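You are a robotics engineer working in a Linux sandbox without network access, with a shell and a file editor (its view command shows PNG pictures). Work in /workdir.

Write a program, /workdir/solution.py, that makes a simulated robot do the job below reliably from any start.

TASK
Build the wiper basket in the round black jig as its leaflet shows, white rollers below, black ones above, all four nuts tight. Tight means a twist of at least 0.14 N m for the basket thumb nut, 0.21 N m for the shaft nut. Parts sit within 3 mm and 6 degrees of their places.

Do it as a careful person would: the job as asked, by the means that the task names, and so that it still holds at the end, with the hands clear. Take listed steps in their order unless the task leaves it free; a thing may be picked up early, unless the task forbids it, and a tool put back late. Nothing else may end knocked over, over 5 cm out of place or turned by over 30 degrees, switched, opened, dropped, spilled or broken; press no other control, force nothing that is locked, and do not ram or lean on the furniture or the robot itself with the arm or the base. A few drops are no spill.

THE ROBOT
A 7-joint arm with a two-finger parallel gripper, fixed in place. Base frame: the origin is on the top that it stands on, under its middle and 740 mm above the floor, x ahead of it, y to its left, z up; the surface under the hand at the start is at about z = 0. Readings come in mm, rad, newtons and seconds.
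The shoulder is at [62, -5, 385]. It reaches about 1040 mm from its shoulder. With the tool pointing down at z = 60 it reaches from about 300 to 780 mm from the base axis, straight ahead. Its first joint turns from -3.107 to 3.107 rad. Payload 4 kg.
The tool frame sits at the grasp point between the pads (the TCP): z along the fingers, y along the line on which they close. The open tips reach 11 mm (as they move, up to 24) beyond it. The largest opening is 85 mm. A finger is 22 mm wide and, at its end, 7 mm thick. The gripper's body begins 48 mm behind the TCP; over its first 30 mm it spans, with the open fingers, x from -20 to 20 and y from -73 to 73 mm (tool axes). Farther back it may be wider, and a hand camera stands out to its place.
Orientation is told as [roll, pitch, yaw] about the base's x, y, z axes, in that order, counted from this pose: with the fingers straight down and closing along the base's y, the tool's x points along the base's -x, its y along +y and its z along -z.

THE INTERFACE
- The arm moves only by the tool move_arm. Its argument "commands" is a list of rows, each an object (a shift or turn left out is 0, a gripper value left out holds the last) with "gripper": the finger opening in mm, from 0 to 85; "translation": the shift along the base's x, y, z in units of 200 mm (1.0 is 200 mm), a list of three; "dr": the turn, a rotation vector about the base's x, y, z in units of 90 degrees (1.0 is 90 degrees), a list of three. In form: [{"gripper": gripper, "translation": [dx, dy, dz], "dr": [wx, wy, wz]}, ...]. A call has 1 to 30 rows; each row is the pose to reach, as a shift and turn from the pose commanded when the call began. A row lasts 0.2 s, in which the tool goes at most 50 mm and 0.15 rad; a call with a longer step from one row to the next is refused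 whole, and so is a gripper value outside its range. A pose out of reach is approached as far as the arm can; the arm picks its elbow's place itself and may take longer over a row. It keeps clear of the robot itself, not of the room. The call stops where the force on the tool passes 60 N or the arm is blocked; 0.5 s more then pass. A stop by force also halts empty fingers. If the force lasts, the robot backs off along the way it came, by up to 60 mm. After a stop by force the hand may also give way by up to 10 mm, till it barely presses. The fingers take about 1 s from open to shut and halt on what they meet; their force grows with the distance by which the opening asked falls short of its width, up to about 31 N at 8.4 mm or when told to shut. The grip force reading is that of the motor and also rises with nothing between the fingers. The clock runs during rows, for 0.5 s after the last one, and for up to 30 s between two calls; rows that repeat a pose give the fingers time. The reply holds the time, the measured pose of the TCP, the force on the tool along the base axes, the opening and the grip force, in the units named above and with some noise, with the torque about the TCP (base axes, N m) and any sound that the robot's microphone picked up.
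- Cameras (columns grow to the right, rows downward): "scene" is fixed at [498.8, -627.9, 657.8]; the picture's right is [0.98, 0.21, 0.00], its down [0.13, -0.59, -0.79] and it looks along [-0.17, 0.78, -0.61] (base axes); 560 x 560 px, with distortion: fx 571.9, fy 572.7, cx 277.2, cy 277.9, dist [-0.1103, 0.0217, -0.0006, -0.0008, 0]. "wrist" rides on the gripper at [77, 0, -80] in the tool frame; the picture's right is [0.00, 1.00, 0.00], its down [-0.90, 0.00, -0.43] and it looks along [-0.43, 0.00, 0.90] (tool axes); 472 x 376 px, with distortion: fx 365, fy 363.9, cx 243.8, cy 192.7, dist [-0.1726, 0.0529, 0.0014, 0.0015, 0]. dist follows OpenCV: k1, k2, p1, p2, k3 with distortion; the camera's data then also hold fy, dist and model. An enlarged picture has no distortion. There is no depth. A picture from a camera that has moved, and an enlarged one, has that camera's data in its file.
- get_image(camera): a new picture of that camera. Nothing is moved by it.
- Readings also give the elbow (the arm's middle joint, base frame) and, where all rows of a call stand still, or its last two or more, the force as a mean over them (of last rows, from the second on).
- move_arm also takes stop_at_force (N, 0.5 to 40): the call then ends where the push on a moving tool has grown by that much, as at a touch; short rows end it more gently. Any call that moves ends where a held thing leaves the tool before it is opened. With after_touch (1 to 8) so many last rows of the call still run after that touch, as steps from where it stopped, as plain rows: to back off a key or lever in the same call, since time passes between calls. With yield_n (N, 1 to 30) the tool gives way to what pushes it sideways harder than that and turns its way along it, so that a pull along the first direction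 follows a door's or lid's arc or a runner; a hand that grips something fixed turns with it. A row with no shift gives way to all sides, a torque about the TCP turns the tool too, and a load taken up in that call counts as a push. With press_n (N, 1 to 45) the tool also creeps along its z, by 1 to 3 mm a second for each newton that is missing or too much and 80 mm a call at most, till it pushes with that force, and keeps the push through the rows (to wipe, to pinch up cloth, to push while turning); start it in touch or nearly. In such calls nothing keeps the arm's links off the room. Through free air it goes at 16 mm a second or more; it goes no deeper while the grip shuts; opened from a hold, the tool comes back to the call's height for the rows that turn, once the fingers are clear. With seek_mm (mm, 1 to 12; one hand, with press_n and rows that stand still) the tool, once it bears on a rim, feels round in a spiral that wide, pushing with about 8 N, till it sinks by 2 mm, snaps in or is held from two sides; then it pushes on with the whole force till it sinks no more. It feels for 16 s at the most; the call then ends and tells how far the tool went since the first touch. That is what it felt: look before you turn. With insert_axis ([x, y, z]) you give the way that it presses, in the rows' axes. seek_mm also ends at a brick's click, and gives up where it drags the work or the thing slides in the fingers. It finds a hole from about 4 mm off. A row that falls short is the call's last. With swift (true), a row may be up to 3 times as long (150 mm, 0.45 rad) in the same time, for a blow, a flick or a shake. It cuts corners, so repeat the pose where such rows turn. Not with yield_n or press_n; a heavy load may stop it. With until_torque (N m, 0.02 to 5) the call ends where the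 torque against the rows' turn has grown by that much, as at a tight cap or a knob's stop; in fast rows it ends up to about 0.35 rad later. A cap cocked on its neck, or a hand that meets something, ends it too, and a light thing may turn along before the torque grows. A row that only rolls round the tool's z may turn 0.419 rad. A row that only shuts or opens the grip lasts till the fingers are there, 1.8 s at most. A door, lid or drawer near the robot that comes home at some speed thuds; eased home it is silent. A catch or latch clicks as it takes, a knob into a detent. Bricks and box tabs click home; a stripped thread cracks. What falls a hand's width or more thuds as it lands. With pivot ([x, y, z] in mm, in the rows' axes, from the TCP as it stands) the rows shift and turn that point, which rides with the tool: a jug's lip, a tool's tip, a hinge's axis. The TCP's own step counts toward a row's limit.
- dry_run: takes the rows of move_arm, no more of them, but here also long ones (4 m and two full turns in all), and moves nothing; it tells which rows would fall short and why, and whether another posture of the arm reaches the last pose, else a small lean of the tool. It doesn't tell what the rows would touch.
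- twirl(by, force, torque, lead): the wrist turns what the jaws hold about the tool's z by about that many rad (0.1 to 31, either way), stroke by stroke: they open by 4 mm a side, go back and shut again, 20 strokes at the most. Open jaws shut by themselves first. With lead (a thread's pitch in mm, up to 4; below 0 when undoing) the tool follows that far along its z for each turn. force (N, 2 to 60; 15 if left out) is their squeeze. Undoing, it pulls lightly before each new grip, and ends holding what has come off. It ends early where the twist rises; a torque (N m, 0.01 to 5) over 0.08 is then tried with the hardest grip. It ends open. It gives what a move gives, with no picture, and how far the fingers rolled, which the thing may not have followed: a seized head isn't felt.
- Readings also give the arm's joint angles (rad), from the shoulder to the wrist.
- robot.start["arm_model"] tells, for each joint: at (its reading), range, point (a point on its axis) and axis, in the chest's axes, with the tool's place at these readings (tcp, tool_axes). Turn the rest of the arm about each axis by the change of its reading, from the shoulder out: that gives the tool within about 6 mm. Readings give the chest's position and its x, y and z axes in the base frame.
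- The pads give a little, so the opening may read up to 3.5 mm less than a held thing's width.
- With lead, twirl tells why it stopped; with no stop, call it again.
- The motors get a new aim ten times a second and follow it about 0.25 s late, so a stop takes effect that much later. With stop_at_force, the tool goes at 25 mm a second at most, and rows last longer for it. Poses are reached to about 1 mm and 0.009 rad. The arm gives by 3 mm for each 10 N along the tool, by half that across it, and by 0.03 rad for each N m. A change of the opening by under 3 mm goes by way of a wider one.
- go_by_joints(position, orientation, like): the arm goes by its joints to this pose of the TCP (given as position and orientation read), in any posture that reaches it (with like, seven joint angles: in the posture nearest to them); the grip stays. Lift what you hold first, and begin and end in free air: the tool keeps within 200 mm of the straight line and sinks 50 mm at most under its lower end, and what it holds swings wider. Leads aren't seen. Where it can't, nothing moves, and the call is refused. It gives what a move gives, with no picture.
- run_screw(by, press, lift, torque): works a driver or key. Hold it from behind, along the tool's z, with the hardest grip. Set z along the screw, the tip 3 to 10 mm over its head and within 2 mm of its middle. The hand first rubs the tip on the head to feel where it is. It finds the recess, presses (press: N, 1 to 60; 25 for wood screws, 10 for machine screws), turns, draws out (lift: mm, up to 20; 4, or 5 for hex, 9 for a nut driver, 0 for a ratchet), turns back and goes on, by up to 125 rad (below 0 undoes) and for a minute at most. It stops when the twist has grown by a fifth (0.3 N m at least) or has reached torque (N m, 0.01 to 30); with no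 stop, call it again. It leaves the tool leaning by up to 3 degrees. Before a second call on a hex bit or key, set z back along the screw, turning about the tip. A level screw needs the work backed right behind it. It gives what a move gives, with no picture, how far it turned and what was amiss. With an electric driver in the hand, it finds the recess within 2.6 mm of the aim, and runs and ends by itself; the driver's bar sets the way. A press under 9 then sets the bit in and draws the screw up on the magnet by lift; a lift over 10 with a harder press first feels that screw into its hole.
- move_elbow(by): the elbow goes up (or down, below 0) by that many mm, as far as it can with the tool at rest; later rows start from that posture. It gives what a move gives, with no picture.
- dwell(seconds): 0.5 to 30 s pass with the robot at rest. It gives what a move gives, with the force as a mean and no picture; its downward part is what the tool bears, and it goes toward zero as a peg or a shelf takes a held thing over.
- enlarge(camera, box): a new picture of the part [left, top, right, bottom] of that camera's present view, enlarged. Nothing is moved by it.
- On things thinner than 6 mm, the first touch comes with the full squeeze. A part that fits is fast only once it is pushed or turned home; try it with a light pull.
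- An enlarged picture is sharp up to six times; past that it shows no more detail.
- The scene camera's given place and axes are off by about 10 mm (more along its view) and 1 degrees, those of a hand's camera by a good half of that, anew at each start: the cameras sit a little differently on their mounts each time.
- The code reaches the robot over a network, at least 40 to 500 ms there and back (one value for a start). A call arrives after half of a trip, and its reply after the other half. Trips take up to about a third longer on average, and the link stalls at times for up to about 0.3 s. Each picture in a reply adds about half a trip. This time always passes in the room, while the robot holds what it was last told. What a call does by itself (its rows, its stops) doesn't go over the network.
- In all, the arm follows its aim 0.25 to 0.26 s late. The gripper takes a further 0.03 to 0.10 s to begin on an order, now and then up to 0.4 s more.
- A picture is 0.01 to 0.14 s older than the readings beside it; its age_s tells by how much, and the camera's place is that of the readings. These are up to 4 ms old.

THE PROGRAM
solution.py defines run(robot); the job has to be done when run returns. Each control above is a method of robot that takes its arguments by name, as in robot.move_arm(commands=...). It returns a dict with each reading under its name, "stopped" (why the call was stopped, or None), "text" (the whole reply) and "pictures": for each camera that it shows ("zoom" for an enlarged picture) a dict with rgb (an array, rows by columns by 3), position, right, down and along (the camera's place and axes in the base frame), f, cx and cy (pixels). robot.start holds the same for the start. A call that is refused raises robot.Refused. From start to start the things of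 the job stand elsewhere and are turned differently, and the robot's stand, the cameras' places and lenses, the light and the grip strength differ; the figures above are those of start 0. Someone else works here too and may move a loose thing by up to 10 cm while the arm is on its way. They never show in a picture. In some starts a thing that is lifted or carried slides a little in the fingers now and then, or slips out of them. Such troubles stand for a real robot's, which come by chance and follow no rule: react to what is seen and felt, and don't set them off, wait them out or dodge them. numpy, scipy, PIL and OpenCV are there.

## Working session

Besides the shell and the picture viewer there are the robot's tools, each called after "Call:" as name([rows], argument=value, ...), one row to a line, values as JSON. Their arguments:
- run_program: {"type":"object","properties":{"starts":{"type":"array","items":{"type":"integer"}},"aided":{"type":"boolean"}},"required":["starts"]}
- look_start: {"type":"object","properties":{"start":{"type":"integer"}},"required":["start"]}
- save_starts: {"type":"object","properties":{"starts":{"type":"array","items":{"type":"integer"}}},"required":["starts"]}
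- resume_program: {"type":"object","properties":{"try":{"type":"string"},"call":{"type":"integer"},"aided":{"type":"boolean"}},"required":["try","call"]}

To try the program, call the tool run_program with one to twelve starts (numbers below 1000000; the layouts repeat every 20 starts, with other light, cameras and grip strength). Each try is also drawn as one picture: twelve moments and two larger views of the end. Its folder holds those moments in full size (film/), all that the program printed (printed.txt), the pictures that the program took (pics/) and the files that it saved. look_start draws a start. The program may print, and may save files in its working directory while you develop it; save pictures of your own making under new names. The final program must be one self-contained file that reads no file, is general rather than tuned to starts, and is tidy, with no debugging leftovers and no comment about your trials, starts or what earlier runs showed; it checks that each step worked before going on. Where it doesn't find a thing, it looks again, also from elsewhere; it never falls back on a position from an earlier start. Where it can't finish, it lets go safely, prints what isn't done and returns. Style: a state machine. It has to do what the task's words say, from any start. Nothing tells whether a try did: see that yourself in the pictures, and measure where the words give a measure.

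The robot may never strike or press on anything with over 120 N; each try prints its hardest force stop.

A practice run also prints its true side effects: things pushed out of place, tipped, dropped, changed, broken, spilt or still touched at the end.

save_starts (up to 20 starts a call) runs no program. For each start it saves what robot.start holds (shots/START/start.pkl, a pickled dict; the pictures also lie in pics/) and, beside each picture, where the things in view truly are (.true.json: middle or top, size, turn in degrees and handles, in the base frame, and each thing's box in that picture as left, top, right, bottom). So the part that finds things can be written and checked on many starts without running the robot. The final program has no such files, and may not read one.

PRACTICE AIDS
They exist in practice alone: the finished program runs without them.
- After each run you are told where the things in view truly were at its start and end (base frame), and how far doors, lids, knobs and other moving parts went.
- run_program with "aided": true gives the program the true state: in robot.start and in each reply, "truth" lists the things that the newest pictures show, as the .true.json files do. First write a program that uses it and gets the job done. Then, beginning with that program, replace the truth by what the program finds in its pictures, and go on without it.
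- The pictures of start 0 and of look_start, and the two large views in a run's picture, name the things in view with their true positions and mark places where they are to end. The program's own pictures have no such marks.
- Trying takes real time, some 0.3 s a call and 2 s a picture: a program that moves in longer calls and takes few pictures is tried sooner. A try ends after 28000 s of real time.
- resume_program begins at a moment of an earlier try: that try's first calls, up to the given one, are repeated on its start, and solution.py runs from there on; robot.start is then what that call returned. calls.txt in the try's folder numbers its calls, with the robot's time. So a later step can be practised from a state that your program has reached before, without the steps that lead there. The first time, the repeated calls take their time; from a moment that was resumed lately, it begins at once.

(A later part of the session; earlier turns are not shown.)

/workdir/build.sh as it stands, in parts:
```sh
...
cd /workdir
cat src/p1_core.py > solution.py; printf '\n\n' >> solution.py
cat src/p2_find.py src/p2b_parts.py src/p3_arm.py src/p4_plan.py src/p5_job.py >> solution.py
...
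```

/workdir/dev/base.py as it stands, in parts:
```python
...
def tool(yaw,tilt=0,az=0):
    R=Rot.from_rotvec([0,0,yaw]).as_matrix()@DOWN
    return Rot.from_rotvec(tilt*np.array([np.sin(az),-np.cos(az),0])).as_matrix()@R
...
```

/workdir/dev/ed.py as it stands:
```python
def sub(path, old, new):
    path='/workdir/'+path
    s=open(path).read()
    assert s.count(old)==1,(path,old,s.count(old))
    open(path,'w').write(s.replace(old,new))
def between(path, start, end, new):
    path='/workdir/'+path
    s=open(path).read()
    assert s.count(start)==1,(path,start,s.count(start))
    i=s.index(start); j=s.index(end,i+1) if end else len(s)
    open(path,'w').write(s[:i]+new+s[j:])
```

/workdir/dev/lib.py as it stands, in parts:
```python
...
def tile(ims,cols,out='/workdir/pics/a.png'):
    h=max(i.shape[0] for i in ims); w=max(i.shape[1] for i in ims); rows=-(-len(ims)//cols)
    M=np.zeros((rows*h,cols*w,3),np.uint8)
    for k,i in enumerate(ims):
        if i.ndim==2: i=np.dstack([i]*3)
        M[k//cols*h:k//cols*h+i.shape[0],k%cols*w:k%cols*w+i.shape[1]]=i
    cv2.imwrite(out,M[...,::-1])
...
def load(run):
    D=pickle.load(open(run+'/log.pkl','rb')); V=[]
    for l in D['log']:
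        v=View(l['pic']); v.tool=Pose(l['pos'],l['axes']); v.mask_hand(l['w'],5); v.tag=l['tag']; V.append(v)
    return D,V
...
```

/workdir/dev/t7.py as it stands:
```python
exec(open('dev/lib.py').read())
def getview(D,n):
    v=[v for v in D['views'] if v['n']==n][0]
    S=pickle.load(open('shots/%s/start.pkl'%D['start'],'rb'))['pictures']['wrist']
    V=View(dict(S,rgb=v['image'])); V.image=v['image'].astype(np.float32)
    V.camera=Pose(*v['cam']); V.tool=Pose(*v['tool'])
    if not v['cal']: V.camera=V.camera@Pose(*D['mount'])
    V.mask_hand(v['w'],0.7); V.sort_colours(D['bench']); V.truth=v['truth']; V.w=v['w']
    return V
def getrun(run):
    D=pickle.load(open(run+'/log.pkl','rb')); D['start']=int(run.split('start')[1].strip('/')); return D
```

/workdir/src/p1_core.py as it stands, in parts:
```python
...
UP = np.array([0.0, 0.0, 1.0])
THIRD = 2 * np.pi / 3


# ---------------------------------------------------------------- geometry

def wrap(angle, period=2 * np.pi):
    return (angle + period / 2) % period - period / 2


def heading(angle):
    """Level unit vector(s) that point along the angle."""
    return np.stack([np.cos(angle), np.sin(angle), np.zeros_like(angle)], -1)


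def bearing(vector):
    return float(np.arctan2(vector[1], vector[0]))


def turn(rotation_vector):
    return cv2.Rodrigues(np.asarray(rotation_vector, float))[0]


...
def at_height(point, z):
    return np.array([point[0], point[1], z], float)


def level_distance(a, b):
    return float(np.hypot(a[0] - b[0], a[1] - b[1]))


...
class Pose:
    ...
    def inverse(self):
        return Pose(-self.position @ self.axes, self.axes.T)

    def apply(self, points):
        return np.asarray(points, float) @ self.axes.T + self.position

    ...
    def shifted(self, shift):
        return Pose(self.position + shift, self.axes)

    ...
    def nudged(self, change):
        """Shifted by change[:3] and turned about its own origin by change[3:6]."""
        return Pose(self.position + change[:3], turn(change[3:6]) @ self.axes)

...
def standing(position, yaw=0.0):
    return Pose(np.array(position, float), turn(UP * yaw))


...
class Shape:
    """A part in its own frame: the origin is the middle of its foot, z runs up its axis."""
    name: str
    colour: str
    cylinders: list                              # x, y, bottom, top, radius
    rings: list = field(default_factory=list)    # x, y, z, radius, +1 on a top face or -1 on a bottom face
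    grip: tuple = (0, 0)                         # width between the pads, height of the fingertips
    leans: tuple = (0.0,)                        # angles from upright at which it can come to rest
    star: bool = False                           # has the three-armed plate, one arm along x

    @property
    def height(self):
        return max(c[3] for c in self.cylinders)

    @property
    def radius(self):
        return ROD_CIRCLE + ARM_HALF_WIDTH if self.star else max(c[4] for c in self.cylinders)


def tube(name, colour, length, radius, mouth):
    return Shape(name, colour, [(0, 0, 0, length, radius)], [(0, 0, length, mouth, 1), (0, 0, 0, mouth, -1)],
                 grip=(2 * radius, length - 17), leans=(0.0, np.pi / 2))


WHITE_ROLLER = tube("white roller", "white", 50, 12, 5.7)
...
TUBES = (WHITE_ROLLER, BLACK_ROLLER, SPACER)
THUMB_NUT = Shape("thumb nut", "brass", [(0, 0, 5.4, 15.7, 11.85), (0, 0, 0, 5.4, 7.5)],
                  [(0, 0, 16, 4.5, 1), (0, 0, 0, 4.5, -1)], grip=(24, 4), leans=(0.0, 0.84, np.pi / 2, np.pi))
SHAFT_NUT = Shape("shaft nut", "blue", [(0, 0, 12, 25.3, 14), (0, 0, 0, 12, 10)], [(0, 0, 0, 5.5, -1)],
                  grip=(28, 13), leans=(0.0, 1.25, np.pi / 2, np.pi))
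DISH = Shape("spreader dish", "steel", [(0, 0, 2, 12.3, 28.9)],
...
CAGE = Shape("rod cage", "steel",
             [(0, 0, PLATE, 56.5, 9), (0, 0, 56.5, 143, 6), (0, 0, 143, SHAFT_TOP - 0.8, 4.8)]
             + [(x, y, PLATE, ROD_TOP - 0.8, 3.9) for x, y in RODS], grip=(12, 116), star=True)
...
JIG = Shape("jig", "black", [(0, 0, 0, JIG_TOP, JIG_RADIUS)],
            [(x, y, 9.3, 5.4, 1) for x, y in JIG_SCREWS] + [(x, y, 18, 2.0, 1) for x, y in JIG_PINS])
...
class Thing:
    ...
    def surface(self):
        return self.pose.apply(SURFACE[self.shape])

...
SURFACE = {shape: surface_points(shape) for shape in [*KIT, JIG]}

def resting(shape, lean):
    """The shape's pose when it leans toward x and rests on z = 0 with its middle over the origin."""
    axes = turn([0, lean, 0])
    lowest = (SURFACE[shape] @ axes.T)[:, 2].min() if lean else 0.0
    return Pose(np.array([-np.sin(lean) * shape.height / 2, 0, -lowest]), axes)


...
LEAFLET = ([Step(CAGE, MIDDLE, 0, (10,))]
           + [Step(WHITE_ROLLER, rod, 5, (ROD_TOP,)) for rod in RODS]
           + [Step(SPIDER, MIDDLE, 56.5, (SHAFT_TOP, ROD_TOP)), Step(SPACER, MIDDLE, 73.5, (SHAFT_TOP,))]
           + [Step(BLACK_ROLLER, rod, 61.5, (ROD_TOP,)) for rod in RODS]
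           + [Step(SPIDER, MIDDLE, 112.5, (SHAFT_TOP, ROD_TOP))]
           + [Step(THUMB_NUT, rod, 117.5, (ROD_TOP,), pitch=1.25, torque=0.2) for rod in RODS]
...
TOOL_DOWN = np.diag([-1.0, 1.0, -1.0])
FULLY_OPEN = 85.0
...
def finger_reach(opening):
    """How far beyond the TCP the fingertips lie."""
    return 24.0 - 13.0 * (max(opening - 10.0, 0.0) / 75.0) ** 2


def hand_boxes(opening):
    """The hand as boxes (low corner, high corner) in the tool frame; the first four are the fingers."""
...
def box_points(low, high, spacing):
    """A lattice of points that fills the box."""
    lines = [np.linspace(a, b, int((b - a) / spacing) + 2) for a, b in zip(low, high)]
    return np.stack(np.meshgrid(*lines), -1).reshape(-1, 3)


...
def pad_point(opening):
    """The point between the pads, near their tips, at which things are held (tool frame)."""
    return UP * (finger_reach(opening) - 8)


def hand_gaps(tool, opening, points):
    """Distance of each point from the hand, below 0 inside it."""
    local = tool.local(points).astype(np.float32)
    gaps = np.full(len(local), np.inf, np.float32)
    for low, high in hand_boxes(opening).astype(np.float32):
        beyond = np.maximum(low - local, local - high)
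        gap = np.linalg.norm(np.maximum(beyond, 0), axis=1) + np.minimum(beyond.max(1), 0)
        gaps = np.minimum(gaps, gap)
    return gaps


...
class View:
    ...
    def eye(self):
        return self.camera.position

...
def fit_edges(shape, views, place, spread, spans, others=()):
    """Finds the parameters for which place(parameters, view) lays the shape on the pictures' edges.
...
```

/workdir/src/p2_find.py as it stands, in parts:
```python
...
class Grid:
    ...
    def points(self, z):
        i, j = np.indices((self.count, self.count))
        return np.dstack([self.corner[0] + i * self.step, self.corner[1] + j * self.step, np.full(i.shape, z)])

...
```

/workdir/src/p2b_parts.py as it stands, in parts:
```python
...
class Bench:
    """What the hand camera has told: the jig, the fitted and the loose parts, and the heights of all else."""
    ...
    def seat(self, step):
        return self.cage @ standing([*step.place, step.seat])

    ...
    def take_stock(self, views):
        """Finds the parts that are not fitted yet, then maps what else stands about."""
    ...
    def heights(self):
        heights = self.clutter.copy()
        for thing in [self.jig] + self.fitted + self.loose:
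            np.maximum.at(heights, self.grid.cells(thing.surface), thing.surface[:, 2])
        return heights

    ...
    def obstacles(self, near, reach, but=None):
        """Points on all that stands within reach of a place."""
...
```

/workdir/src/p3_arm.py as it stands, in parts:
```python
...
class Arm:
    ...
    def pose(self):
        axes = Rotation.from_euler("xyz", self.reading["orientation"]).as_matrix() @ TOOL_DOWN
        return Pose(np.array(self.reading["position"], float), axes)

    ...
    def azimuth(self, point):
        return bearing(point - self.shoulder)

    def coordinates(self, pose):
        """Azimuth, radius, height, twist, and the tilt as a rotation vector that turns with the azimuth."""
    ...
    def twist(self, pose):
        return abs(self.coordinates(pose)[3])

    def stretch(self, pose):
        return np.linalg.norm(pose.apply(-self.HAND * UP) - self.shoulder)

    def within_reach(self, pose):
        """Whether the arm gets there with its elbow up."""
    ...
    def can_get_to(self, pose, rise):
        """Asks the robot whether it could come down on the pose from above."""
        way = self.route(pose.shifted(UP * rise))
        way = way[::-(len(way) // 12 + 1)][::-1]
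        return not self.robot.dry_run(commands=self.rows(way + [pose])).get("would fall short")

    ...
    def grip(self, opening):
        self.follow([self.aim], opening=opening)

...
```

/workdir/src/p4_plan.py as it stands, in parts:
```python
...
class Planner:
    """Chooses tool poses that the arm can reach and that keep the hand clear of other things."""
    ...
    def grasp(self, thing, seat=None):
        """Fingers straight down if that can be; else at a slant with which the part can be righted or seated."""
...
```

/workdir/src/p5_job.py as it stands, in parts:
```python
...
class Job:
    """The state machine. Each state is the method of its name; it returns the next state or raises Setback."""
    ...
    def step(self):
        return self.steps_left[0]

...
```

View /workdir/pics/a.png

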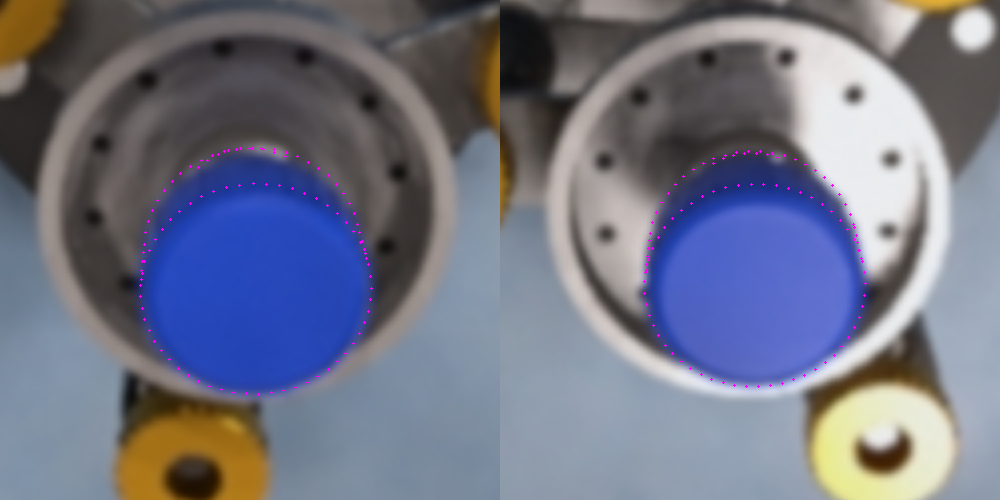

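```bash
cd /workdir; ls runs/016_start1; sed -n 180,190p runs/016_start1/calls.txt | cut -c1-600; grep -n "dry" runs/016_start1/printed.txt | head
```

```text
calls.txt
film
film.png
log.pkl
pics
printed.txt
solution.py
180 388.7 s get_image
181 391.8 s move_arm
182 392.3 s get_image
183 394.6 s dry_run
184 401.0 s move_arm
185 403.2 s move_arm
186 407.6 s move_elbow
187 409.9 s move_arm
188 415.9 s move_arm
189 416.4 s get_image
190 419.1 s move_arm
```

```bash
cd /workdir; python3 - <<'EOF'
import pickle,numpy as np
S=pickle.load(open('shots/1/start.pkl','rb'))
for k,v in S.items():
    if k!='pictures': print(k,':',v)
EOF
```

```text
stopped : None
text : time: 0.0
position: [511.5, 183.4, 343.9]
orientation: [0.0, 0.0, 0.0]
contact_force: [0.4, -0.8, -1.3]
wrist_torque: [0.03, 0.02, 0.01]
grip_width: 85.0
grip_force: 0.1
joint angles: [-0.019, 0.562, -0.668, 1.426, 0.353, 1.276, 2.464]
elbow: [281.9, -12.2, 742.2]
chest position: [0.1, 0.0, 384.7]
chest axes: [[1.0, 0.0004, 0.0], [-0.0004, 1.0, 0.0], [0.0, 0.0, 1.0]]
time : 0.0
position : [511.5, 183.4, 343.9]
orientation : [0.0, 0.0, 0.0]
contact_force : [0.4, -0.8, -1.3]
wrist_torque : [0.03, 0.02, 0.01]
grip_width : 85.0
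grip_force : 0.1
joint angles : [-0.019, 0.562, -0.668, 1.426, 0.353, 1.276, 2.464]
elbow : [281.9, -12.2, 742.2]
chest position : [0.1, 0.0, 384.7]
chest axes : [[1.0, 0.0004, 0.0], [-0.0004, 1.0, 0.0], [0.0, 0.0, 1.0]]
arm_model : {'at': [-0.0185, 0.56217, -0.66898, 1.42524, 0.35308, 1.27531, 2.46406], 'range': [[-3.05433, 3.05433], [-2.19911, 2.19911], [-3.05433, 3.05433], [0.03491, 2.53073], [-3.05433, 3.05433], [-2.04204, 2.04204], [-3.05433, 3.05433]], 'point': [[60.0, 0.0, -128.3], [59.9, -5.4, 0.0], [171.9, -13.8, 178.0], [280.8, -10.8, 358.2], [432.8, 119.3, 299.6], [511.7, 183.0, 268.8], [511.6, 183.1, 101.3]], 'axis': [[0.0, 0.0, 1.0], [0.0185, 0.9998, 0.0], [-0.5329, 0.0099, -0.8461], [-0.5101, 0.794, 0.3306], [-0.7453, -0.5999, 0.291], [-0.6271, 0.7789, -0.0003], [-0.0004, 0.0001, 1.0]], 'slides': [False, False, False, False, False, False, False], 'tcp': [511.7, 183.1, -40.7], 'tool_axes': [[-1.0, -0.0003, -0.0004], [-0.0003, 1.0, -0.0001], [0.0004, -0.0001, -1.0]]}
```

```bash
cd /workdir; cat > dev/mock.py <<'EOF'
exec(open('dev/t7.py').read())
class MockRobot:
    class Refused(Exception): pass
    def __init__(s,start): s.start=pickle.load(open('shots/%d/start.pkl'%start,'rb'))
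    def dry_run(s,commands): return {}
EOF
cat > dev/t10.py <<'EOF'
exec(open('dev/mock.py').read())
D=getrun('runs/016_start1')
V=[getview(D,n) for n in range(48,59)]
for t in V[2].truth: print(t['name'],t['centre'],t['yaw'],t['tilt'])
job=Job(MockRobot(1)); b=job.bench=Bench(Thing(JIG,Pose(*D['jig']))); job.planner=Planner(job.arm,b)
b.fitted=[Thing(CAGE,b.cage)]
for s in LEAFLET[1:3]: b.fitted.append(Thing(s.shape,b.seat(s)))
b.take_stock(V)
t=[x for x in b.loose if x.shape is WHITE_ROLLER][0]
print(t.middle,t.pose.axes[:,2],t.score)
p=job.planner.grasp(t,None); print(p.tool.position,job.arm.coordinates(p.tool),p.cost, hand_gaps(p.tool,42,b.obstacles(t.middle,300,t)).min())
c=p.tool.shifted(UP*20-90*p.tool.axes[:,2]); print(c.position,job.arm.within_reach(c),hand_gaps(c,64,b.obstacles(t.middle,300,t)).min())
tile([v.image.astype(np.uint8) for v in V[1:5]],2)
EOF
python3 dev/t10.py
```

```text
rod cage [552.0, 154.0, 85.0] -135.0 0
steel spider [675.0, 352.0, 9.0] 12.0 0
steel spider [719.0, 121.0, 9.0] -141.0 0
white wiper roller [556.0, 209.0, 38.0] -43.0 0
white wiper roller [587.0, 284.0, 12.0] -19.0 90
white wiper roller [578.0, 129.0, 38.0] -97.0 0
black wiper roller [422.0, 98.0, 25.0] -164.0 0
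black wiper roller [625.0, 116.0, 12.0] -119.0 90
black wiper roller [430.0, 1.0, 25.0] 82.0 0
spacer tube [387.0, 176.0, 19.0] -90.0 0
spreader dish [646.0, 38.0, 7.0] -117.0 0
basket thumb nut [352.0, 220.0, 8.0] -110.0 0
basket thumb nut [422.0, 211.0, 8.0] -166.0 0
basket thumb nut [510.0, 71.0, 8.0] -50.0 0
shaft nut [353.0, -42.0, 13.0] 143.0 0
roller peg stand [470.0, -67.0, 11.0] -135.0 0
[587.359 284.304  12.293] [0.341 0.94  0.011] 0.5701246082782746
[583.627 274.027  26.491] [  0.482 590.907  26.491   0.74    0.526  -0.576] 0.008985259914212618 -45.39989
[562.025 214.532 110.473] True -14.082281
```

View /workdir/runs/016_start1/film.png

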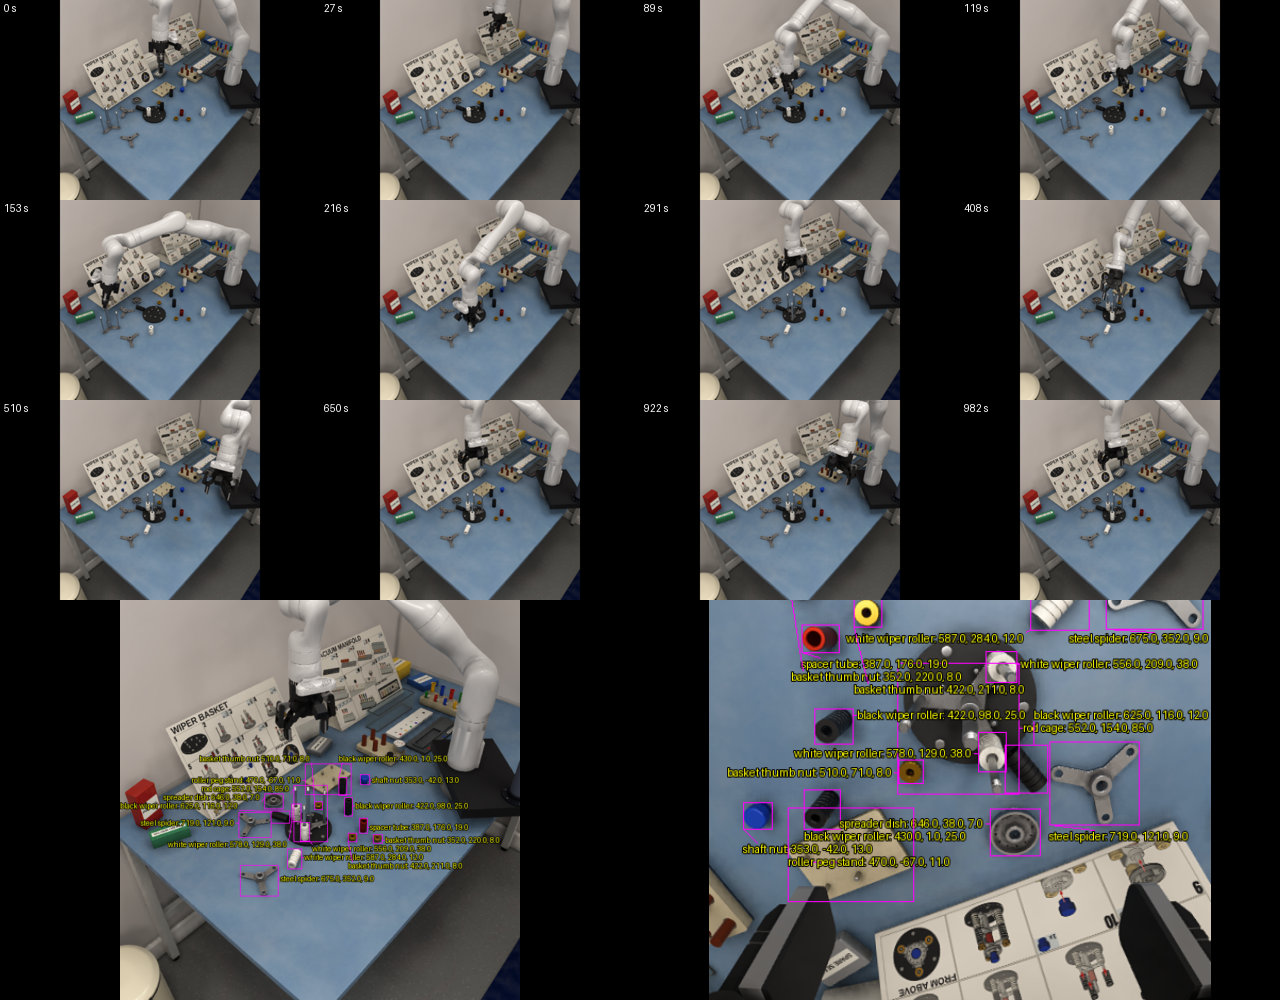

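```bash
cd /workdir; for d in runs/0*; do n=$(grep -c "left the tool\|slipped" $d/printed.txt 2>/dev/null); f=$(grep -c "^fitted" $d/printed.txt); g=$(grep -c "\] grasp" $d/printed.txt); echo "$d slips-lines $n fitted $f grasps $g"; done; grep -B4 -h "left the tool; \|has slipped" runs/01[0-5]*/printed.txt runs/00*/printed.txt | cut -c1-170 | head -80; grep -B8 -A12 "has slipped" runs/016_start0/printed.txt | cut -c1-300 | head -30
```

```text
runs/002_start19 slips-lines 0 fitted 0 grasps 0
runs/003_start19 slips-lines 0 fitted 0 grasps 0
runs/004_start19 slips-lines 0 fitted 0 grasps 0
runs/005_start19 slips-lines 0 fitted 0 grasps 0
runs/006_start19 slips-lines 0 fitted 0 grasps 0
runs/007_start19 slips-lines 0 fitted 0 grasps 0
runs/008_start19 slips-lines 0 fitted 0 grasps 0
runs/009_start0 slips-lines 0 fitted 0 grasps 0
runs/009_start1 slips-lines 0 fitted 0 grasps 0
runs/009_start2 slips-lines 0 fitted 0 grasps 0
runs/009_start3 slips-lines 0 fitted 0 grasps 0
runs/010_start19 slips-lines 0 fitted 0 grasps 0
runs/011_start19 slips-lines 0 fitted 10 grasps 10
runs/012_start0 slips-lines 0 fitted 2 grasps 14
runs/012_start1 slips-lines 6 fitted 8 grasps 12
runs/012_start19 slips-lines 3 fitted 12 grasps 21
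runs/012_start2 slips-lines 3 fitted 3 grasps 16
runs/014_start0 slips-lines 0 fitted 1 grasps 2
runs/015_start0 slips-lines 0 fitted 0 grasps 0
runs/016_start0 slips-lines 4 fitted 14 grasps 19
runs/016_start1 slips-lines 3 fitted 3 grasps 6
[365s real 598 call 180 pic 40] inspect
    plan r 512 z 124.5 twist -0.02 tilt 0.00 0.01 cost 60
    held [-0.17 -0.15 30.  ] axis [ -0.91  -0.47 -99.99] 0.85 w 23.9
[365s real 603 call 182 pic 41] align
      move None [681.6, 138.0, 165.0] [0.6, 1.3, 0.9] 0.0 stopped in row 8: the held thing left the tool; th []
align: the arm did not get there (stopped in row 8: the held thing left the tool; the commanded pose is now the measured one)
[369s real 608 call 183 pic 41] recover
[371s real 611 call 184 pic 41] inspect
inspect: the spider has slipped out of the fingers
--
[600s real 982 call 293 pic 68] inspect
    plan r 538 z 126.6 twist 0.39 tilt 0.00 0.01 cost 0
    held [ 0.95  0.12 57.07] axis [  -0.59   -0.6  -100.  ] 0.54 w 15.3
[600s real 986 call 295 pic 69] align
      move None [428.6, 0.4, 79.2] [-0.6, 0.3, 0.1] 0.1 stopped in row 1: the held thing left the tool; th []
align: the arm did not get there (stopped in row 1: the held thing left the tool; the commanded pose is now the measured one)
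[603s real 987 call 296 pic 69] recover
[605s real 990 call 297 pic 69] inspect
inspect: the black roller has slipped out of the fingers
--
[990s real 1732 call 505 pic 112] grasp
      move 8 [313.3, 196.2, 27.3] [-0.7, -0.2, 0.2] 42.0  []
    held [-0.3   0.   28.32] axis [  -0.48   -0.   -100.  ] 1.00 w 0.1
[1004s real 1744 call 514 pic 112] inspect
inspect: the thumb nut has slipped out of the fingers
[1004s real 1744 call 514 pic 112] recover
      move None [313.8, 196.2, 52.4] [0.3, -0.2, 0.4] 0.1 stopped in row 1: the held thing left the tool; th []
recover: the arm did not get there (stopped in row 1: the held thing left the tool; the commanded pose is now the measured one)
--
[80s real 181 call 37 pic 14] inspect
    plan r 536 z 151.1 twist -0.29 tilt -0.13 -0.46 cost 0
    held [-60.06   0.57 130.07] axis [ 45.87  -0.26 -88.86] 0.85 w 11.5
[80s real 185 call 39 pic 15] align
      move None [320.3, 677.9, 214.4] [-0.2, -0.1, 0.2] 0.0 stopped in row 9: the held thing left the tool; th []
align: the arm did not get there (stopped in row 9: the held thing left the tool; the commanded pose is now the measured one)
[83s real 188 call 40 pic 15] recover
[84s real 191 call 41 pic 15] inspect
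inspect: the rod cage has slipped out of the fingers
    held [-0.09 -0.25 56.9 ] axis [  -0.81    0.03 -100.  ] 0.97 w 23.2 
[392s real 640 call 212 pic 55] judge_grip
    plan r 286 z 126.4 twist -0.80 tilt 0.01 0.01 cost 0
[392s real 641 call 213 pic 55] align
      move None [445.6, 6.3, 208.5] [0.6, -0.8, 0.1] 0.1 stopped in row 17: the held thing left the tool; t []
align: the arm did not get there (stopped in row 17: the held thing left the tool; the commanded pose is now the measured one)
[396s real 647 call 214 pic 55] recover
      elbow [206.0, 29.8, 775.5] [0.244, 0.356, 0.314, 1.923, -0.152, 0.885, -0.222] [446.1, 6.0, 268.4] None
recover: the black roller has slipped out of the fingers
[402s real 653 call 217 pic 55] recover
[404s real 655 call 218 pic 55] choose
[404s real 655 call 218 pic 55] survey
    thumb n 0.89 [ 324 -124    8] | spider 0.87 [272 215   9] | spreade 0.87 [451 172   6] | thumb n 0.87 [ 406 -140    8] | black r 0.82 [530  11  33] | thumb n 0.72 [333 131   8] | shaft n 0.71 [281 -78  13]
[440s real 720 call 242 pic 66] choose
    black roller [529.93  10.85  32.92] 
[440s real 720 call 242 pic 66] approach
    examine 0.74 [-0.03 -0.47 -0.02]
    plan r 470 z 64.5 twist 1.47 tilt 0.00 0.00 cost 0
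[461s real 744 call 246 pic 67] grasp
      move 8 [530.0, 10.7, 64.0] [0.5, -1.2, 0.7] 42.4  []
    held [-0.32 -0.37 56.28] axis [ -1.3    0.15 -99.99] 0.88 w 23.5 
--
[1702s real 2766 call 484 pic 118] judge_grip
[1702s real 2766 call 484 pic 118] set_down
      move 3 [317.0, 262.3, 41.6] [0.4, 0.5, 1.2] 27.9 stopped in row 3: the force on the tool changed by []
set_down: something lies on the spot
[1711s real 2776 call 489 pic 119] recover
    held [ 2.41 -0.55 36.3 ] axis [-10.87   0.61 -99.41] 0.66 w 27.9 
[1712s real 2780 call 491 pic 120] judge_grip
[1712s real 2780 call 491 pic 120] set_down
```

```bash
cd /workdir; grep -h "twirl" runs/016_start0/printed.txt runs/012_start19/printed.txt | cut -c1-200 | head -30; cp -r src src_bak_016
cat > /tmp/e1.py <<'EOF'
exec(open('/workdir/dev/ed.py').read())
P='src/p1_core.py'
sub(P,"""    leans: tuple = (0.0,)                        # angles from upright at which it can come to rest
""","""    leans: tuple = (0.0,)                        # angles from upright at which it can be set down
    tipped: tuple = ()                           # further ones at which it may land
""")
sub(P,"""grip=(2 * radius, length - 17), leans=(0.0, np.pi / 2))""","""grip=(2 * radius, length - 17), leans=(0.0, LYING))""")
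sub(P,"""[(0, 0, 16, 4.5, 1), (0, 0, 0, 4.5, -1)], grip=(24, 4), leans=(0.0, 0.84, np.pi / 2, np.pi))""",
"""[(0, 0, 16, 4.5, 1), (0, 0, 0, 4.5, -1)], grip=(24, 4), leans=(0.0, LYING, np.pi), tipped=(0.84,))""")
sub(P,"""grip=(28, 13), leans=(0.0, 1.25, np.pi / 2, np.pi))""","""grip=(28, 13), leans=(0.0, LYING, np.pi), tipped=(1.25,))""")
sub(P,"""THIRD = 2 * np.pi / 3
""","""THIRD = 2 * np.pi / 3
LYING = np.pi / 2
""")
sub(P,"""def resting(shape, lean):""","""@cache
def resting(shape, lean):""")
between(P,"def hand_gaps(","\n\n# ------","""def hand_gap(tool, opening, points, ample):
    \"\"\"How near the points come to the hand, up to ample; below 0 if one is inside it.\"\"\"
    boxes, local = hand_boxes(opening), tool.local(points)
    local = local[((local > boxes[:, 0].min(0) - ample) & (local < boxes[:, 1].max(0) + ample)).all(1)]
    gap = ample
    for low, high in boxes:
        beyond = np.maximum(low - local, local - high)
        beyond = beyond[beyond.max(1) < gap]
        gap = (np.linalg.norm(np.maximum(beyond, 0), axis=1) + np.minimum(beyond.max(1), 0)).min(initial=gap)
    return gap
""")
EOF
python3 /tmp/e1.py
cat > src/p4_plan.py <<'EOF'
# ---------------------------------------------------------------- parts in the hand

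def gripping(thing, direction, pitch, width, tips):
    """The tool pose that has a resting part between the pads, with the fingertips so high over its lowest point.

    The camera is on the side of the direction, and a pitch above 0 points the fingers that way.
    """
    _, _, bottom, top, _ = thing.shape.cylinders[0]
    point = thing.pose.apply(UP * (tips + 8 if thing.upright else (bottom + top) / 2))
    axes = turn(UP * direction) @ turn([0, -pitch, 0]) @ turn(UP * np.pi) @ TOOL_DOWN
    tool = Pose(point - axes @ pad_point(width), axes)
    lowest_tip = tool.apply([[side * 11, 0, finger_reach(width)] for side in (-1, 1)])[:, 2].min()
    floor = thing.pose.position[2] if thing.upright else thing.surface[:, 2].min()
    return tool.shifted(UP * max(floor + tips - lowest_tip, 0))


def pinched(thing, tool, width):
    """The part in the tool frame once the pads have shut on it: in their middle, and square to them."""
    shape, pose, pad = thing.shape, tool.inverse() @ thing.pose, Pose(pad_point(width))
    axis = pose.axes[:, 2]
    square = axis * ([0, 1, 0] if abs(axis[1]) > 0.7 else [1, 0, 1])
    pose = pad.nudged(np.r_[0, 0, 0, np.cross(axis, square / np.linalg.norm(square))]) @ pad.inverse() @ pose
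    if shape in TUBES and pose.lean < LYING:       # of its two like ends, the one nearer the palm is called the top
        pose = pose @ Pose(UP * shape.height, turn([0, np.pi, 0]))
    return squared_up(Thing(shape, pose.shifted(-Thing(shape, pose).middle * [0, 1, 0])))


def squared_up(held):
    """A round part is spun so that it tips over about the tool's y, or about its x if it is held by its ends."""
    if held.shape.star:
        return held
    across = held.pose.axes[0 if abs(held.pose.axes[1, 2]) > 0.7 else 1]
    return Thing(held.shape, held.pose @ standing(np.zeros(3), bearing(across) - np.pi / 2), held.score)


def measure_in_hand(held, view, on_bench):
    """The held part's pose in the tool frame as the view shows it.

    One view tells depth poorly. But a part that still rests on the bench is at a known height, and
    one that hangs between the pads can only have slid down or swung.
    """
    pad = Pose(pad_point(held.shape.grip[0]))
    down = -view.tool.axes[2] * [1, 0, 1]
    down /= np.linalg.norm(down)
    across = np.cross([0, 1, 0], down)
    spread = (1.5, 0.5, 0.15, 0.01, 0.02, 0.04) if on_bench else (0.15, 0.3, 1.0, 0.01, 0.03, 0.02)

    def in_hand(values):
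        aside, y, slide, roll, pitch, spin = values
        moved = pad.nudged(np.r_[aside * across + slide * down + [0, y, 0], roll, pitch, 0])
        return moved @ pad.inverse() @ held.pose @ standing(np.zeros(3), spin)

    def fit(start):
        change, support = fit_edges(held.shape, [view], lambda values, _: view.tool @ in_hand(start + values),
                                    spread, (3, 2, 1.2, 0.8))
        return Thing(held.shape, in_hand(start + change), support)

    unit = np.eye(6)
    starts = [aside * unit[0] for aside in (-3, 3)] if on_bench else [slide * unit[2] for slide in (-3, 3, 6, 10)]
    starts += [pitch * unit[4] for pitch in (-0.3, -0.12, 0.12, 0.3)]
    starts += [spin * unit[5] for spin in (-0.2, -0.08, 0.08, 0.2) if held.shape.star]
    best, rival = fit(np.zeros(6)), max(map(fit, starts), key=lambda thing: thing.score)
    return squared_up(rival if rival.score > best.score + 0.06 else best)


# ---------------------------------------------------------------- planning

RELEASE_ROOM = 10.0         # by which the fingers open to let a part go


@dataclass
class Option:
    """A tool pose at which a part could be gripped or let go."""
    tool: Pose
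    cost: float
    width: float            # of the part between the pads
    room: float             # by which the open fingers are wider than that
    part: Pose = None       # the part's pose, where it is let go
    then: Pose = None       # the tool pose from which it would be taken up again

    @property
    def opening(self):
        return self.width + self.room

    @property
    def tools(self):
        return [self.tool, self.then] if self.then else [self.tool]


class Planner:
    """Chooses tool poses that the arm can reach and that keep the hand clear of other things."""
    AMPLE = 20.0            # more clearance than this is worth nothing
    MOST_TILT = 1.0         # of the tool from straight down
    BODY = np.vstack([box_points(low, high, np.inf) for low, high in hand_boxes(FULLY_OPEN)[8:]])

    def __init__(self, arm, bench):
        self.arm, self.bench = arm, bench
        self.failed = []    # tool poses with which the present step went wrong

    def feasible(self, tool, rise):
        """Whether the arm reaches the pose and one above it, and the hand stays off the bench."""
        return (np.pi - tool.lean < self.MOST_TILT and tool.apply(self.BODY)[:, 2].min() > 8
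                and self.arm.within_reach(tool) and self.arm.within_reach(tool.shifted(UP * rise)))

    def strain(self, tool):
        """The cost of coming near the arm's limits, or near a pose that has failed."""
        slack = self.arm.stretch(tool) - self.arm.STRETCH[0]
        repeats = sum(level_distance(tool.position, other.position) < 30 and angle_between(tool, other) < 0.45
                      for other in self.failed)
        return 3 * self.arm.twist(tool) + max(25 - slack, 0) + 10 * max(9 - slack, 0) + 25 * repeats

    def crowding(self, tool, opening, solids, clutter):
        """The cost of coming near other things on the way down to the pose; a part must not be touched at all."""
        gap = min(hand_gap(tool.shifted(UP * rise), opening, solids, self.AMPLE) for rise in (0, 25, 50, 80))
        if gap < 0.5:
            return np.inf
        gap = hand_gap(tool, opening, clutter, gap)
        return self.AMPLE - gap + 4 * max(5 - gap, 0) + 10 * max(-gap, 0)

    def best(self, options, solids, rise):
        """The cheapest of the options that the robot can get to, or None."""
        queue = [(option.cost + self.strain(option.tool), k, False) for k, option in enumerate(options)
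                 if all(self.feasible(tool, rise) for tool in option.tools)]
        heapq.heapify(queue)
        clutter = self.bench.clutter_points([option.tool.position for option in options])
        refusals = 0
        while queue and refusals < 25:
            cost, k, complete = heapq.heappop(queue)
            if not complete:
                cost += sum(self.crowding(tool, options[k].opening, solids, clutter) for tool in options[k].tools)
                if cost < np.inf:
                    heapq.heappush(queue, (cost, k, True))
            elif self.arm.can_get_to(options[k].tool, rise):
                return options[k]
            else:
                refusals += 1
        return None

    def rests(self, held, spot, turns):
        """The ways in which the held part could rest on the spot, upright ones first: lean, part and tool."""
        for lean in held.shape.leans:
            for side, k in product((1, -1) if lean == LYING else (1,), range(turns)):
                part = standing(spot, 2 * np.pi * k / turns) @ resting(held.shape, side * lean)
                yield lean, part, part @ held.pose.inverse()

    def least_lean(self, held, spot):
        """How near to upright the held part could be set down on the spot."""
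        return next((lean for lean, _, tool in self.rests(held, spot, 12)
                     if self.feasible(tool, 20) and self.arm.stretch(tool) > self.arm.STRETCH[0] + 12), np.inf)

    def grasp(self, thing, seat=None):
        """How to take a part up: from straight above if it stands, else at a slant with which it can be righted.

        Where other things bar that slant, any grip will do that brings it out into the open.
        """
        shape, pose = thing.shape, thing.pose
        all_round = self.arm.azimuth(pose.position) + np.arange(-11, 12) * np.pi / 15
        along, slants = bearing(pose.axes[:, 2]) + np.array([0, np.pi]), 0.06 * np.arange(-16, 17)
        if thing.upright:
            ways = list(product(all_round, slants[6::2], shape.grip[:1], shape.grip[1:]))
        elif pose.lean > 2.8:
            ways = list(product(all_round, slants, shape.grip[:1], [2]))
        else:
            ways = list(product(along, slants, shape.grip[:1], [2, 9]))
            if abs(pose.lean - LYING) < 0.35:
                ways += product(along + np.pi / 2, slants, [shape.height], [2, 9])
        if seat is None or not thing.upright:
            seat = at_height(self.arm.shoulder + 450 * heading(0.0), 0)
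        leans, options = {}, []
        for direction, pitch, width, tips in ways:
            tool = gripping(thing, direction, pitch, width, tips)
            held = pinched(thing, tool, width)
            attitude = tuple(held.pose.axes[:, 2].round(2))
            if attitude not in leans:
                leans[attitude] = self.least_lean(held, seat)
            lean = leans[attitude]
            if thing.upright:
                cost = 50 * abs(pitch) + 15 * (abs(pitch) > 0.01) + 100 * (lean > 0)
                cost += shape.star * 15 * abs(wrap(direction - pose.yaw, THIRD / 2))
            else:
                cost = 120 * lean + 50 * abs(abs(pitch) - abs(pose.lean - lean) / 2) + 4 * tips
            options += [Option(tool, cost + 30 - 1.5 * room, width, room) for room in (18, 9) if cost < np.inf]
        rods = thing.surface[np.linalg.norm(SURFACE[shape][:, :2], axis=1) > 30][:None if shape is CAGE else 0]
        return self.best(options, np.vstack([self.bench.solids(but=thing), rods]), 70)

    def fitting(self, held, step):
        """Where to let go of the held part: on its seat, or as little above it as the palm allows."""
        seat, width, solids = self.bench.seat(step), held.shape.grip[0], self.bench.solids()
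        yaws = np.arange(0, 2 * np.pi - 0.01, THIRD if held.shape.star else np.pi / 12)
        options = []
        if step.pitch:
            outward = heading(self.arm.azimuth(seat.position) + np.pi / 2)
            for yaw, lean in product(yaws, (0, 0.015, 0.03, 0.05)):
                part = (seat @ standing(np.zeros(3), yaw)).nudged(np.r_[0, 0, 0, lean * outward])
                options.append(Option(part @ held.pose.inverse(), 1500 * lean, width, RELEASE_ROOM, part))
        else:
            for yaw in yaws:
                for drop in np.arange(0, step.gates[-1] - step.seat - 5, 2.0):
                    part = seat @ standing(UP * drop, yaw)
                    tool = part @ held.pose.inverse()
                    if self.arm.within_reach(tool) and hand_gap(tool, width + RELEASE_ROOM, solids, 3.0) == 3.0:
                        options.append(Option(tool, 2 * drop, width, RELEASE_ROOM, part))
                        break
        return self.best(options, solids, min(step.gates[0] - step.seat + 30, 120))

    def parking(self, held, width):
        """Where to set the held part down: upright if that can be, else so that it can be righted from there."""
        shape, grid = held.shape, self.bench.grid
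        room = ndimage.distance_transform_edt(self.bench.heights() == 0)[::3, ::3] * grid.step - shape.radius
        spots = grid.points(0)[::3, ::3]
        radius = np.linalg.norm((spots - self.arm.shoulder)[..., :2], axis=2)
        cost = 0.15 * np.linalg.norm((spots - self.arm.pose.position)[..., :2], axis=2) - np.minimum(room, 55)
        cost[(room < 20) | (radius < 320) | (radius > 640)] = np.inf
        options = []
        for _ in range(16):
            cell = np.unravel_index(np.argmin(cost), cost.shape)
            if np.isinf(cost[cell]):
                break
            for lean, part, tool in self.rests(held, spots[cell], 24):
                then = gripping(Thing(shape, part), bearing(-part.axes[:, 2]), 0.9, shape.grip[0], 2) if lean else None
                options.append(Option(tool, cost[cell] + 300 * lean, width, RELEASE_ROOM, part, then))
            cost[np.linalg.norm(spots - spots[cell], axis=2) < 65] = np.inf
        return self.best(options, self.bench.solids(), 70)


EOF
```

```text
      twirl 17.104 [367.9, 83.3, 157.3] [-0.1, 1.0, 0.3] [0.02, 0.03, -0.02] 36.0 None []
      twirl 15.708 [367.8, 82.8, 154.9] [-0.4, -0.3, 0.2] [0.01, 0.04, -0.01] 36.0 None []
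      twirl 4.73 [367.0, 83.4, 153.9] [-0.3, 0.1, 0.5] [0.02, -0.02, 0.0] 36.3 the twist at the wrist rose to the torque asked for []
      twirl 16.232 [286.1, 62.9, 158.0] [-0.2, -0.4, 0.8] [0.01, 0.01, 0.02] 35.6 None []
      twirl 15.708 [285.3, 62.9, 156.0] [0.6, 0.0, 0.0] [0.02, -0.01, -0.02] 35.3 None []
      twirl 5.62 [286.3, 62.0, 155.8] [-0.7, -0.4, 0.7] [0.04, 0.02, 0.01] 35.6 the twist at the wrist rose to the torque asked for []
      twirl 15.359 [344.2, 2.7, 158.6] [-0.5, 0.0, 0.1] [0.02, -0.06, 0.01] 36.1 None []
      twirl 15.708 [344.2, 2.5, 155.5] [-0.3, -0.3, -0.7] [0.01, 0.02, 0.04] 36.5 None []
      twirl 6.51 [343.7, 2.4, 153.5] [-0.6, -0.5, 0.7] [-0.01, 0.01, 0.03] 35.1 the twist at the wrist rose to the torque asked for []
      twirl 16.93 [332.8, 50.2, 194.5] [0.2, -0.1, -0.4] [0.01, -0.01, 0.02] 41.2 None []
      twirl 15.708 [332.3, 50.0, 191.0] [-0.4, 0.4, -0.6] [0.02, 0.02, 0.01] 41.2 None []
      twirl 5.166 [332.7, 49.3, 190.8] [0.8, 0.5, 0.4] [-0.03, -0.02, -0.01] 41.8 the twist at the wrist rose to the torque asked for []
      twirl -13.631 [332.7, 49.7, 194.5] [0.3, 1.0, -0.4] [-0.01, -0.03, -0.03] 41.5 None []
      twirl -12.741 [332.5, 49.4, 197.9] [0.4, -0.1, 0.3] [0.03, 0.01, 0.01] 41.5 None []
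      twirl -12.566 [333.1, 48.9, 206.2] [1.0, -0.8, -0.6] [0.0, 0.01, 0.01] 27.9 it has come off its thread and is still held []
      twirl 15.184 [508.3, 128.0, 156.6] [0.7, 0.6, -0.5] [0.0, 0.0, -0.01] 35.2 None []
      twirl 15.708 [508.4, 128.3, 153.9] [-1.2, 0.2, -0.7] [-0.01, 0.01, -0.04] 35.2 None []
      twirl 6.51 [508.1, 127.5, 152.6] [-0.5, 0.2, -0.1] [0.01, -0.01, -0.02] 35.2 the twist at the wrist rose to the torque asked for []
      twirl 4.538 [488.2, 213.0, 160.1] [0.0, 0.4, -0.4] [-0.01, 0.01, -0.02] 0.1 the grip shut on nothing []
      twirl 17.104 [486.9, 209.8, 157.4] [-0.2, 0.1, -0.3] [0.02, 0.0, -0.04] 36.8 None []
      twirl 15.708 [487.2, 209.7, 154.4] [0.0, 0.2, 1.2] [-0.04, 0.04, 0.0] 36.5 None []
      twirl 4.538 [487.5, 209.4, 154.8] [0.4, -0.1, -0.2] [-0.01, 0.01, 0.01] 35.2 the twist at the wrist rose to the torque asked for []
```

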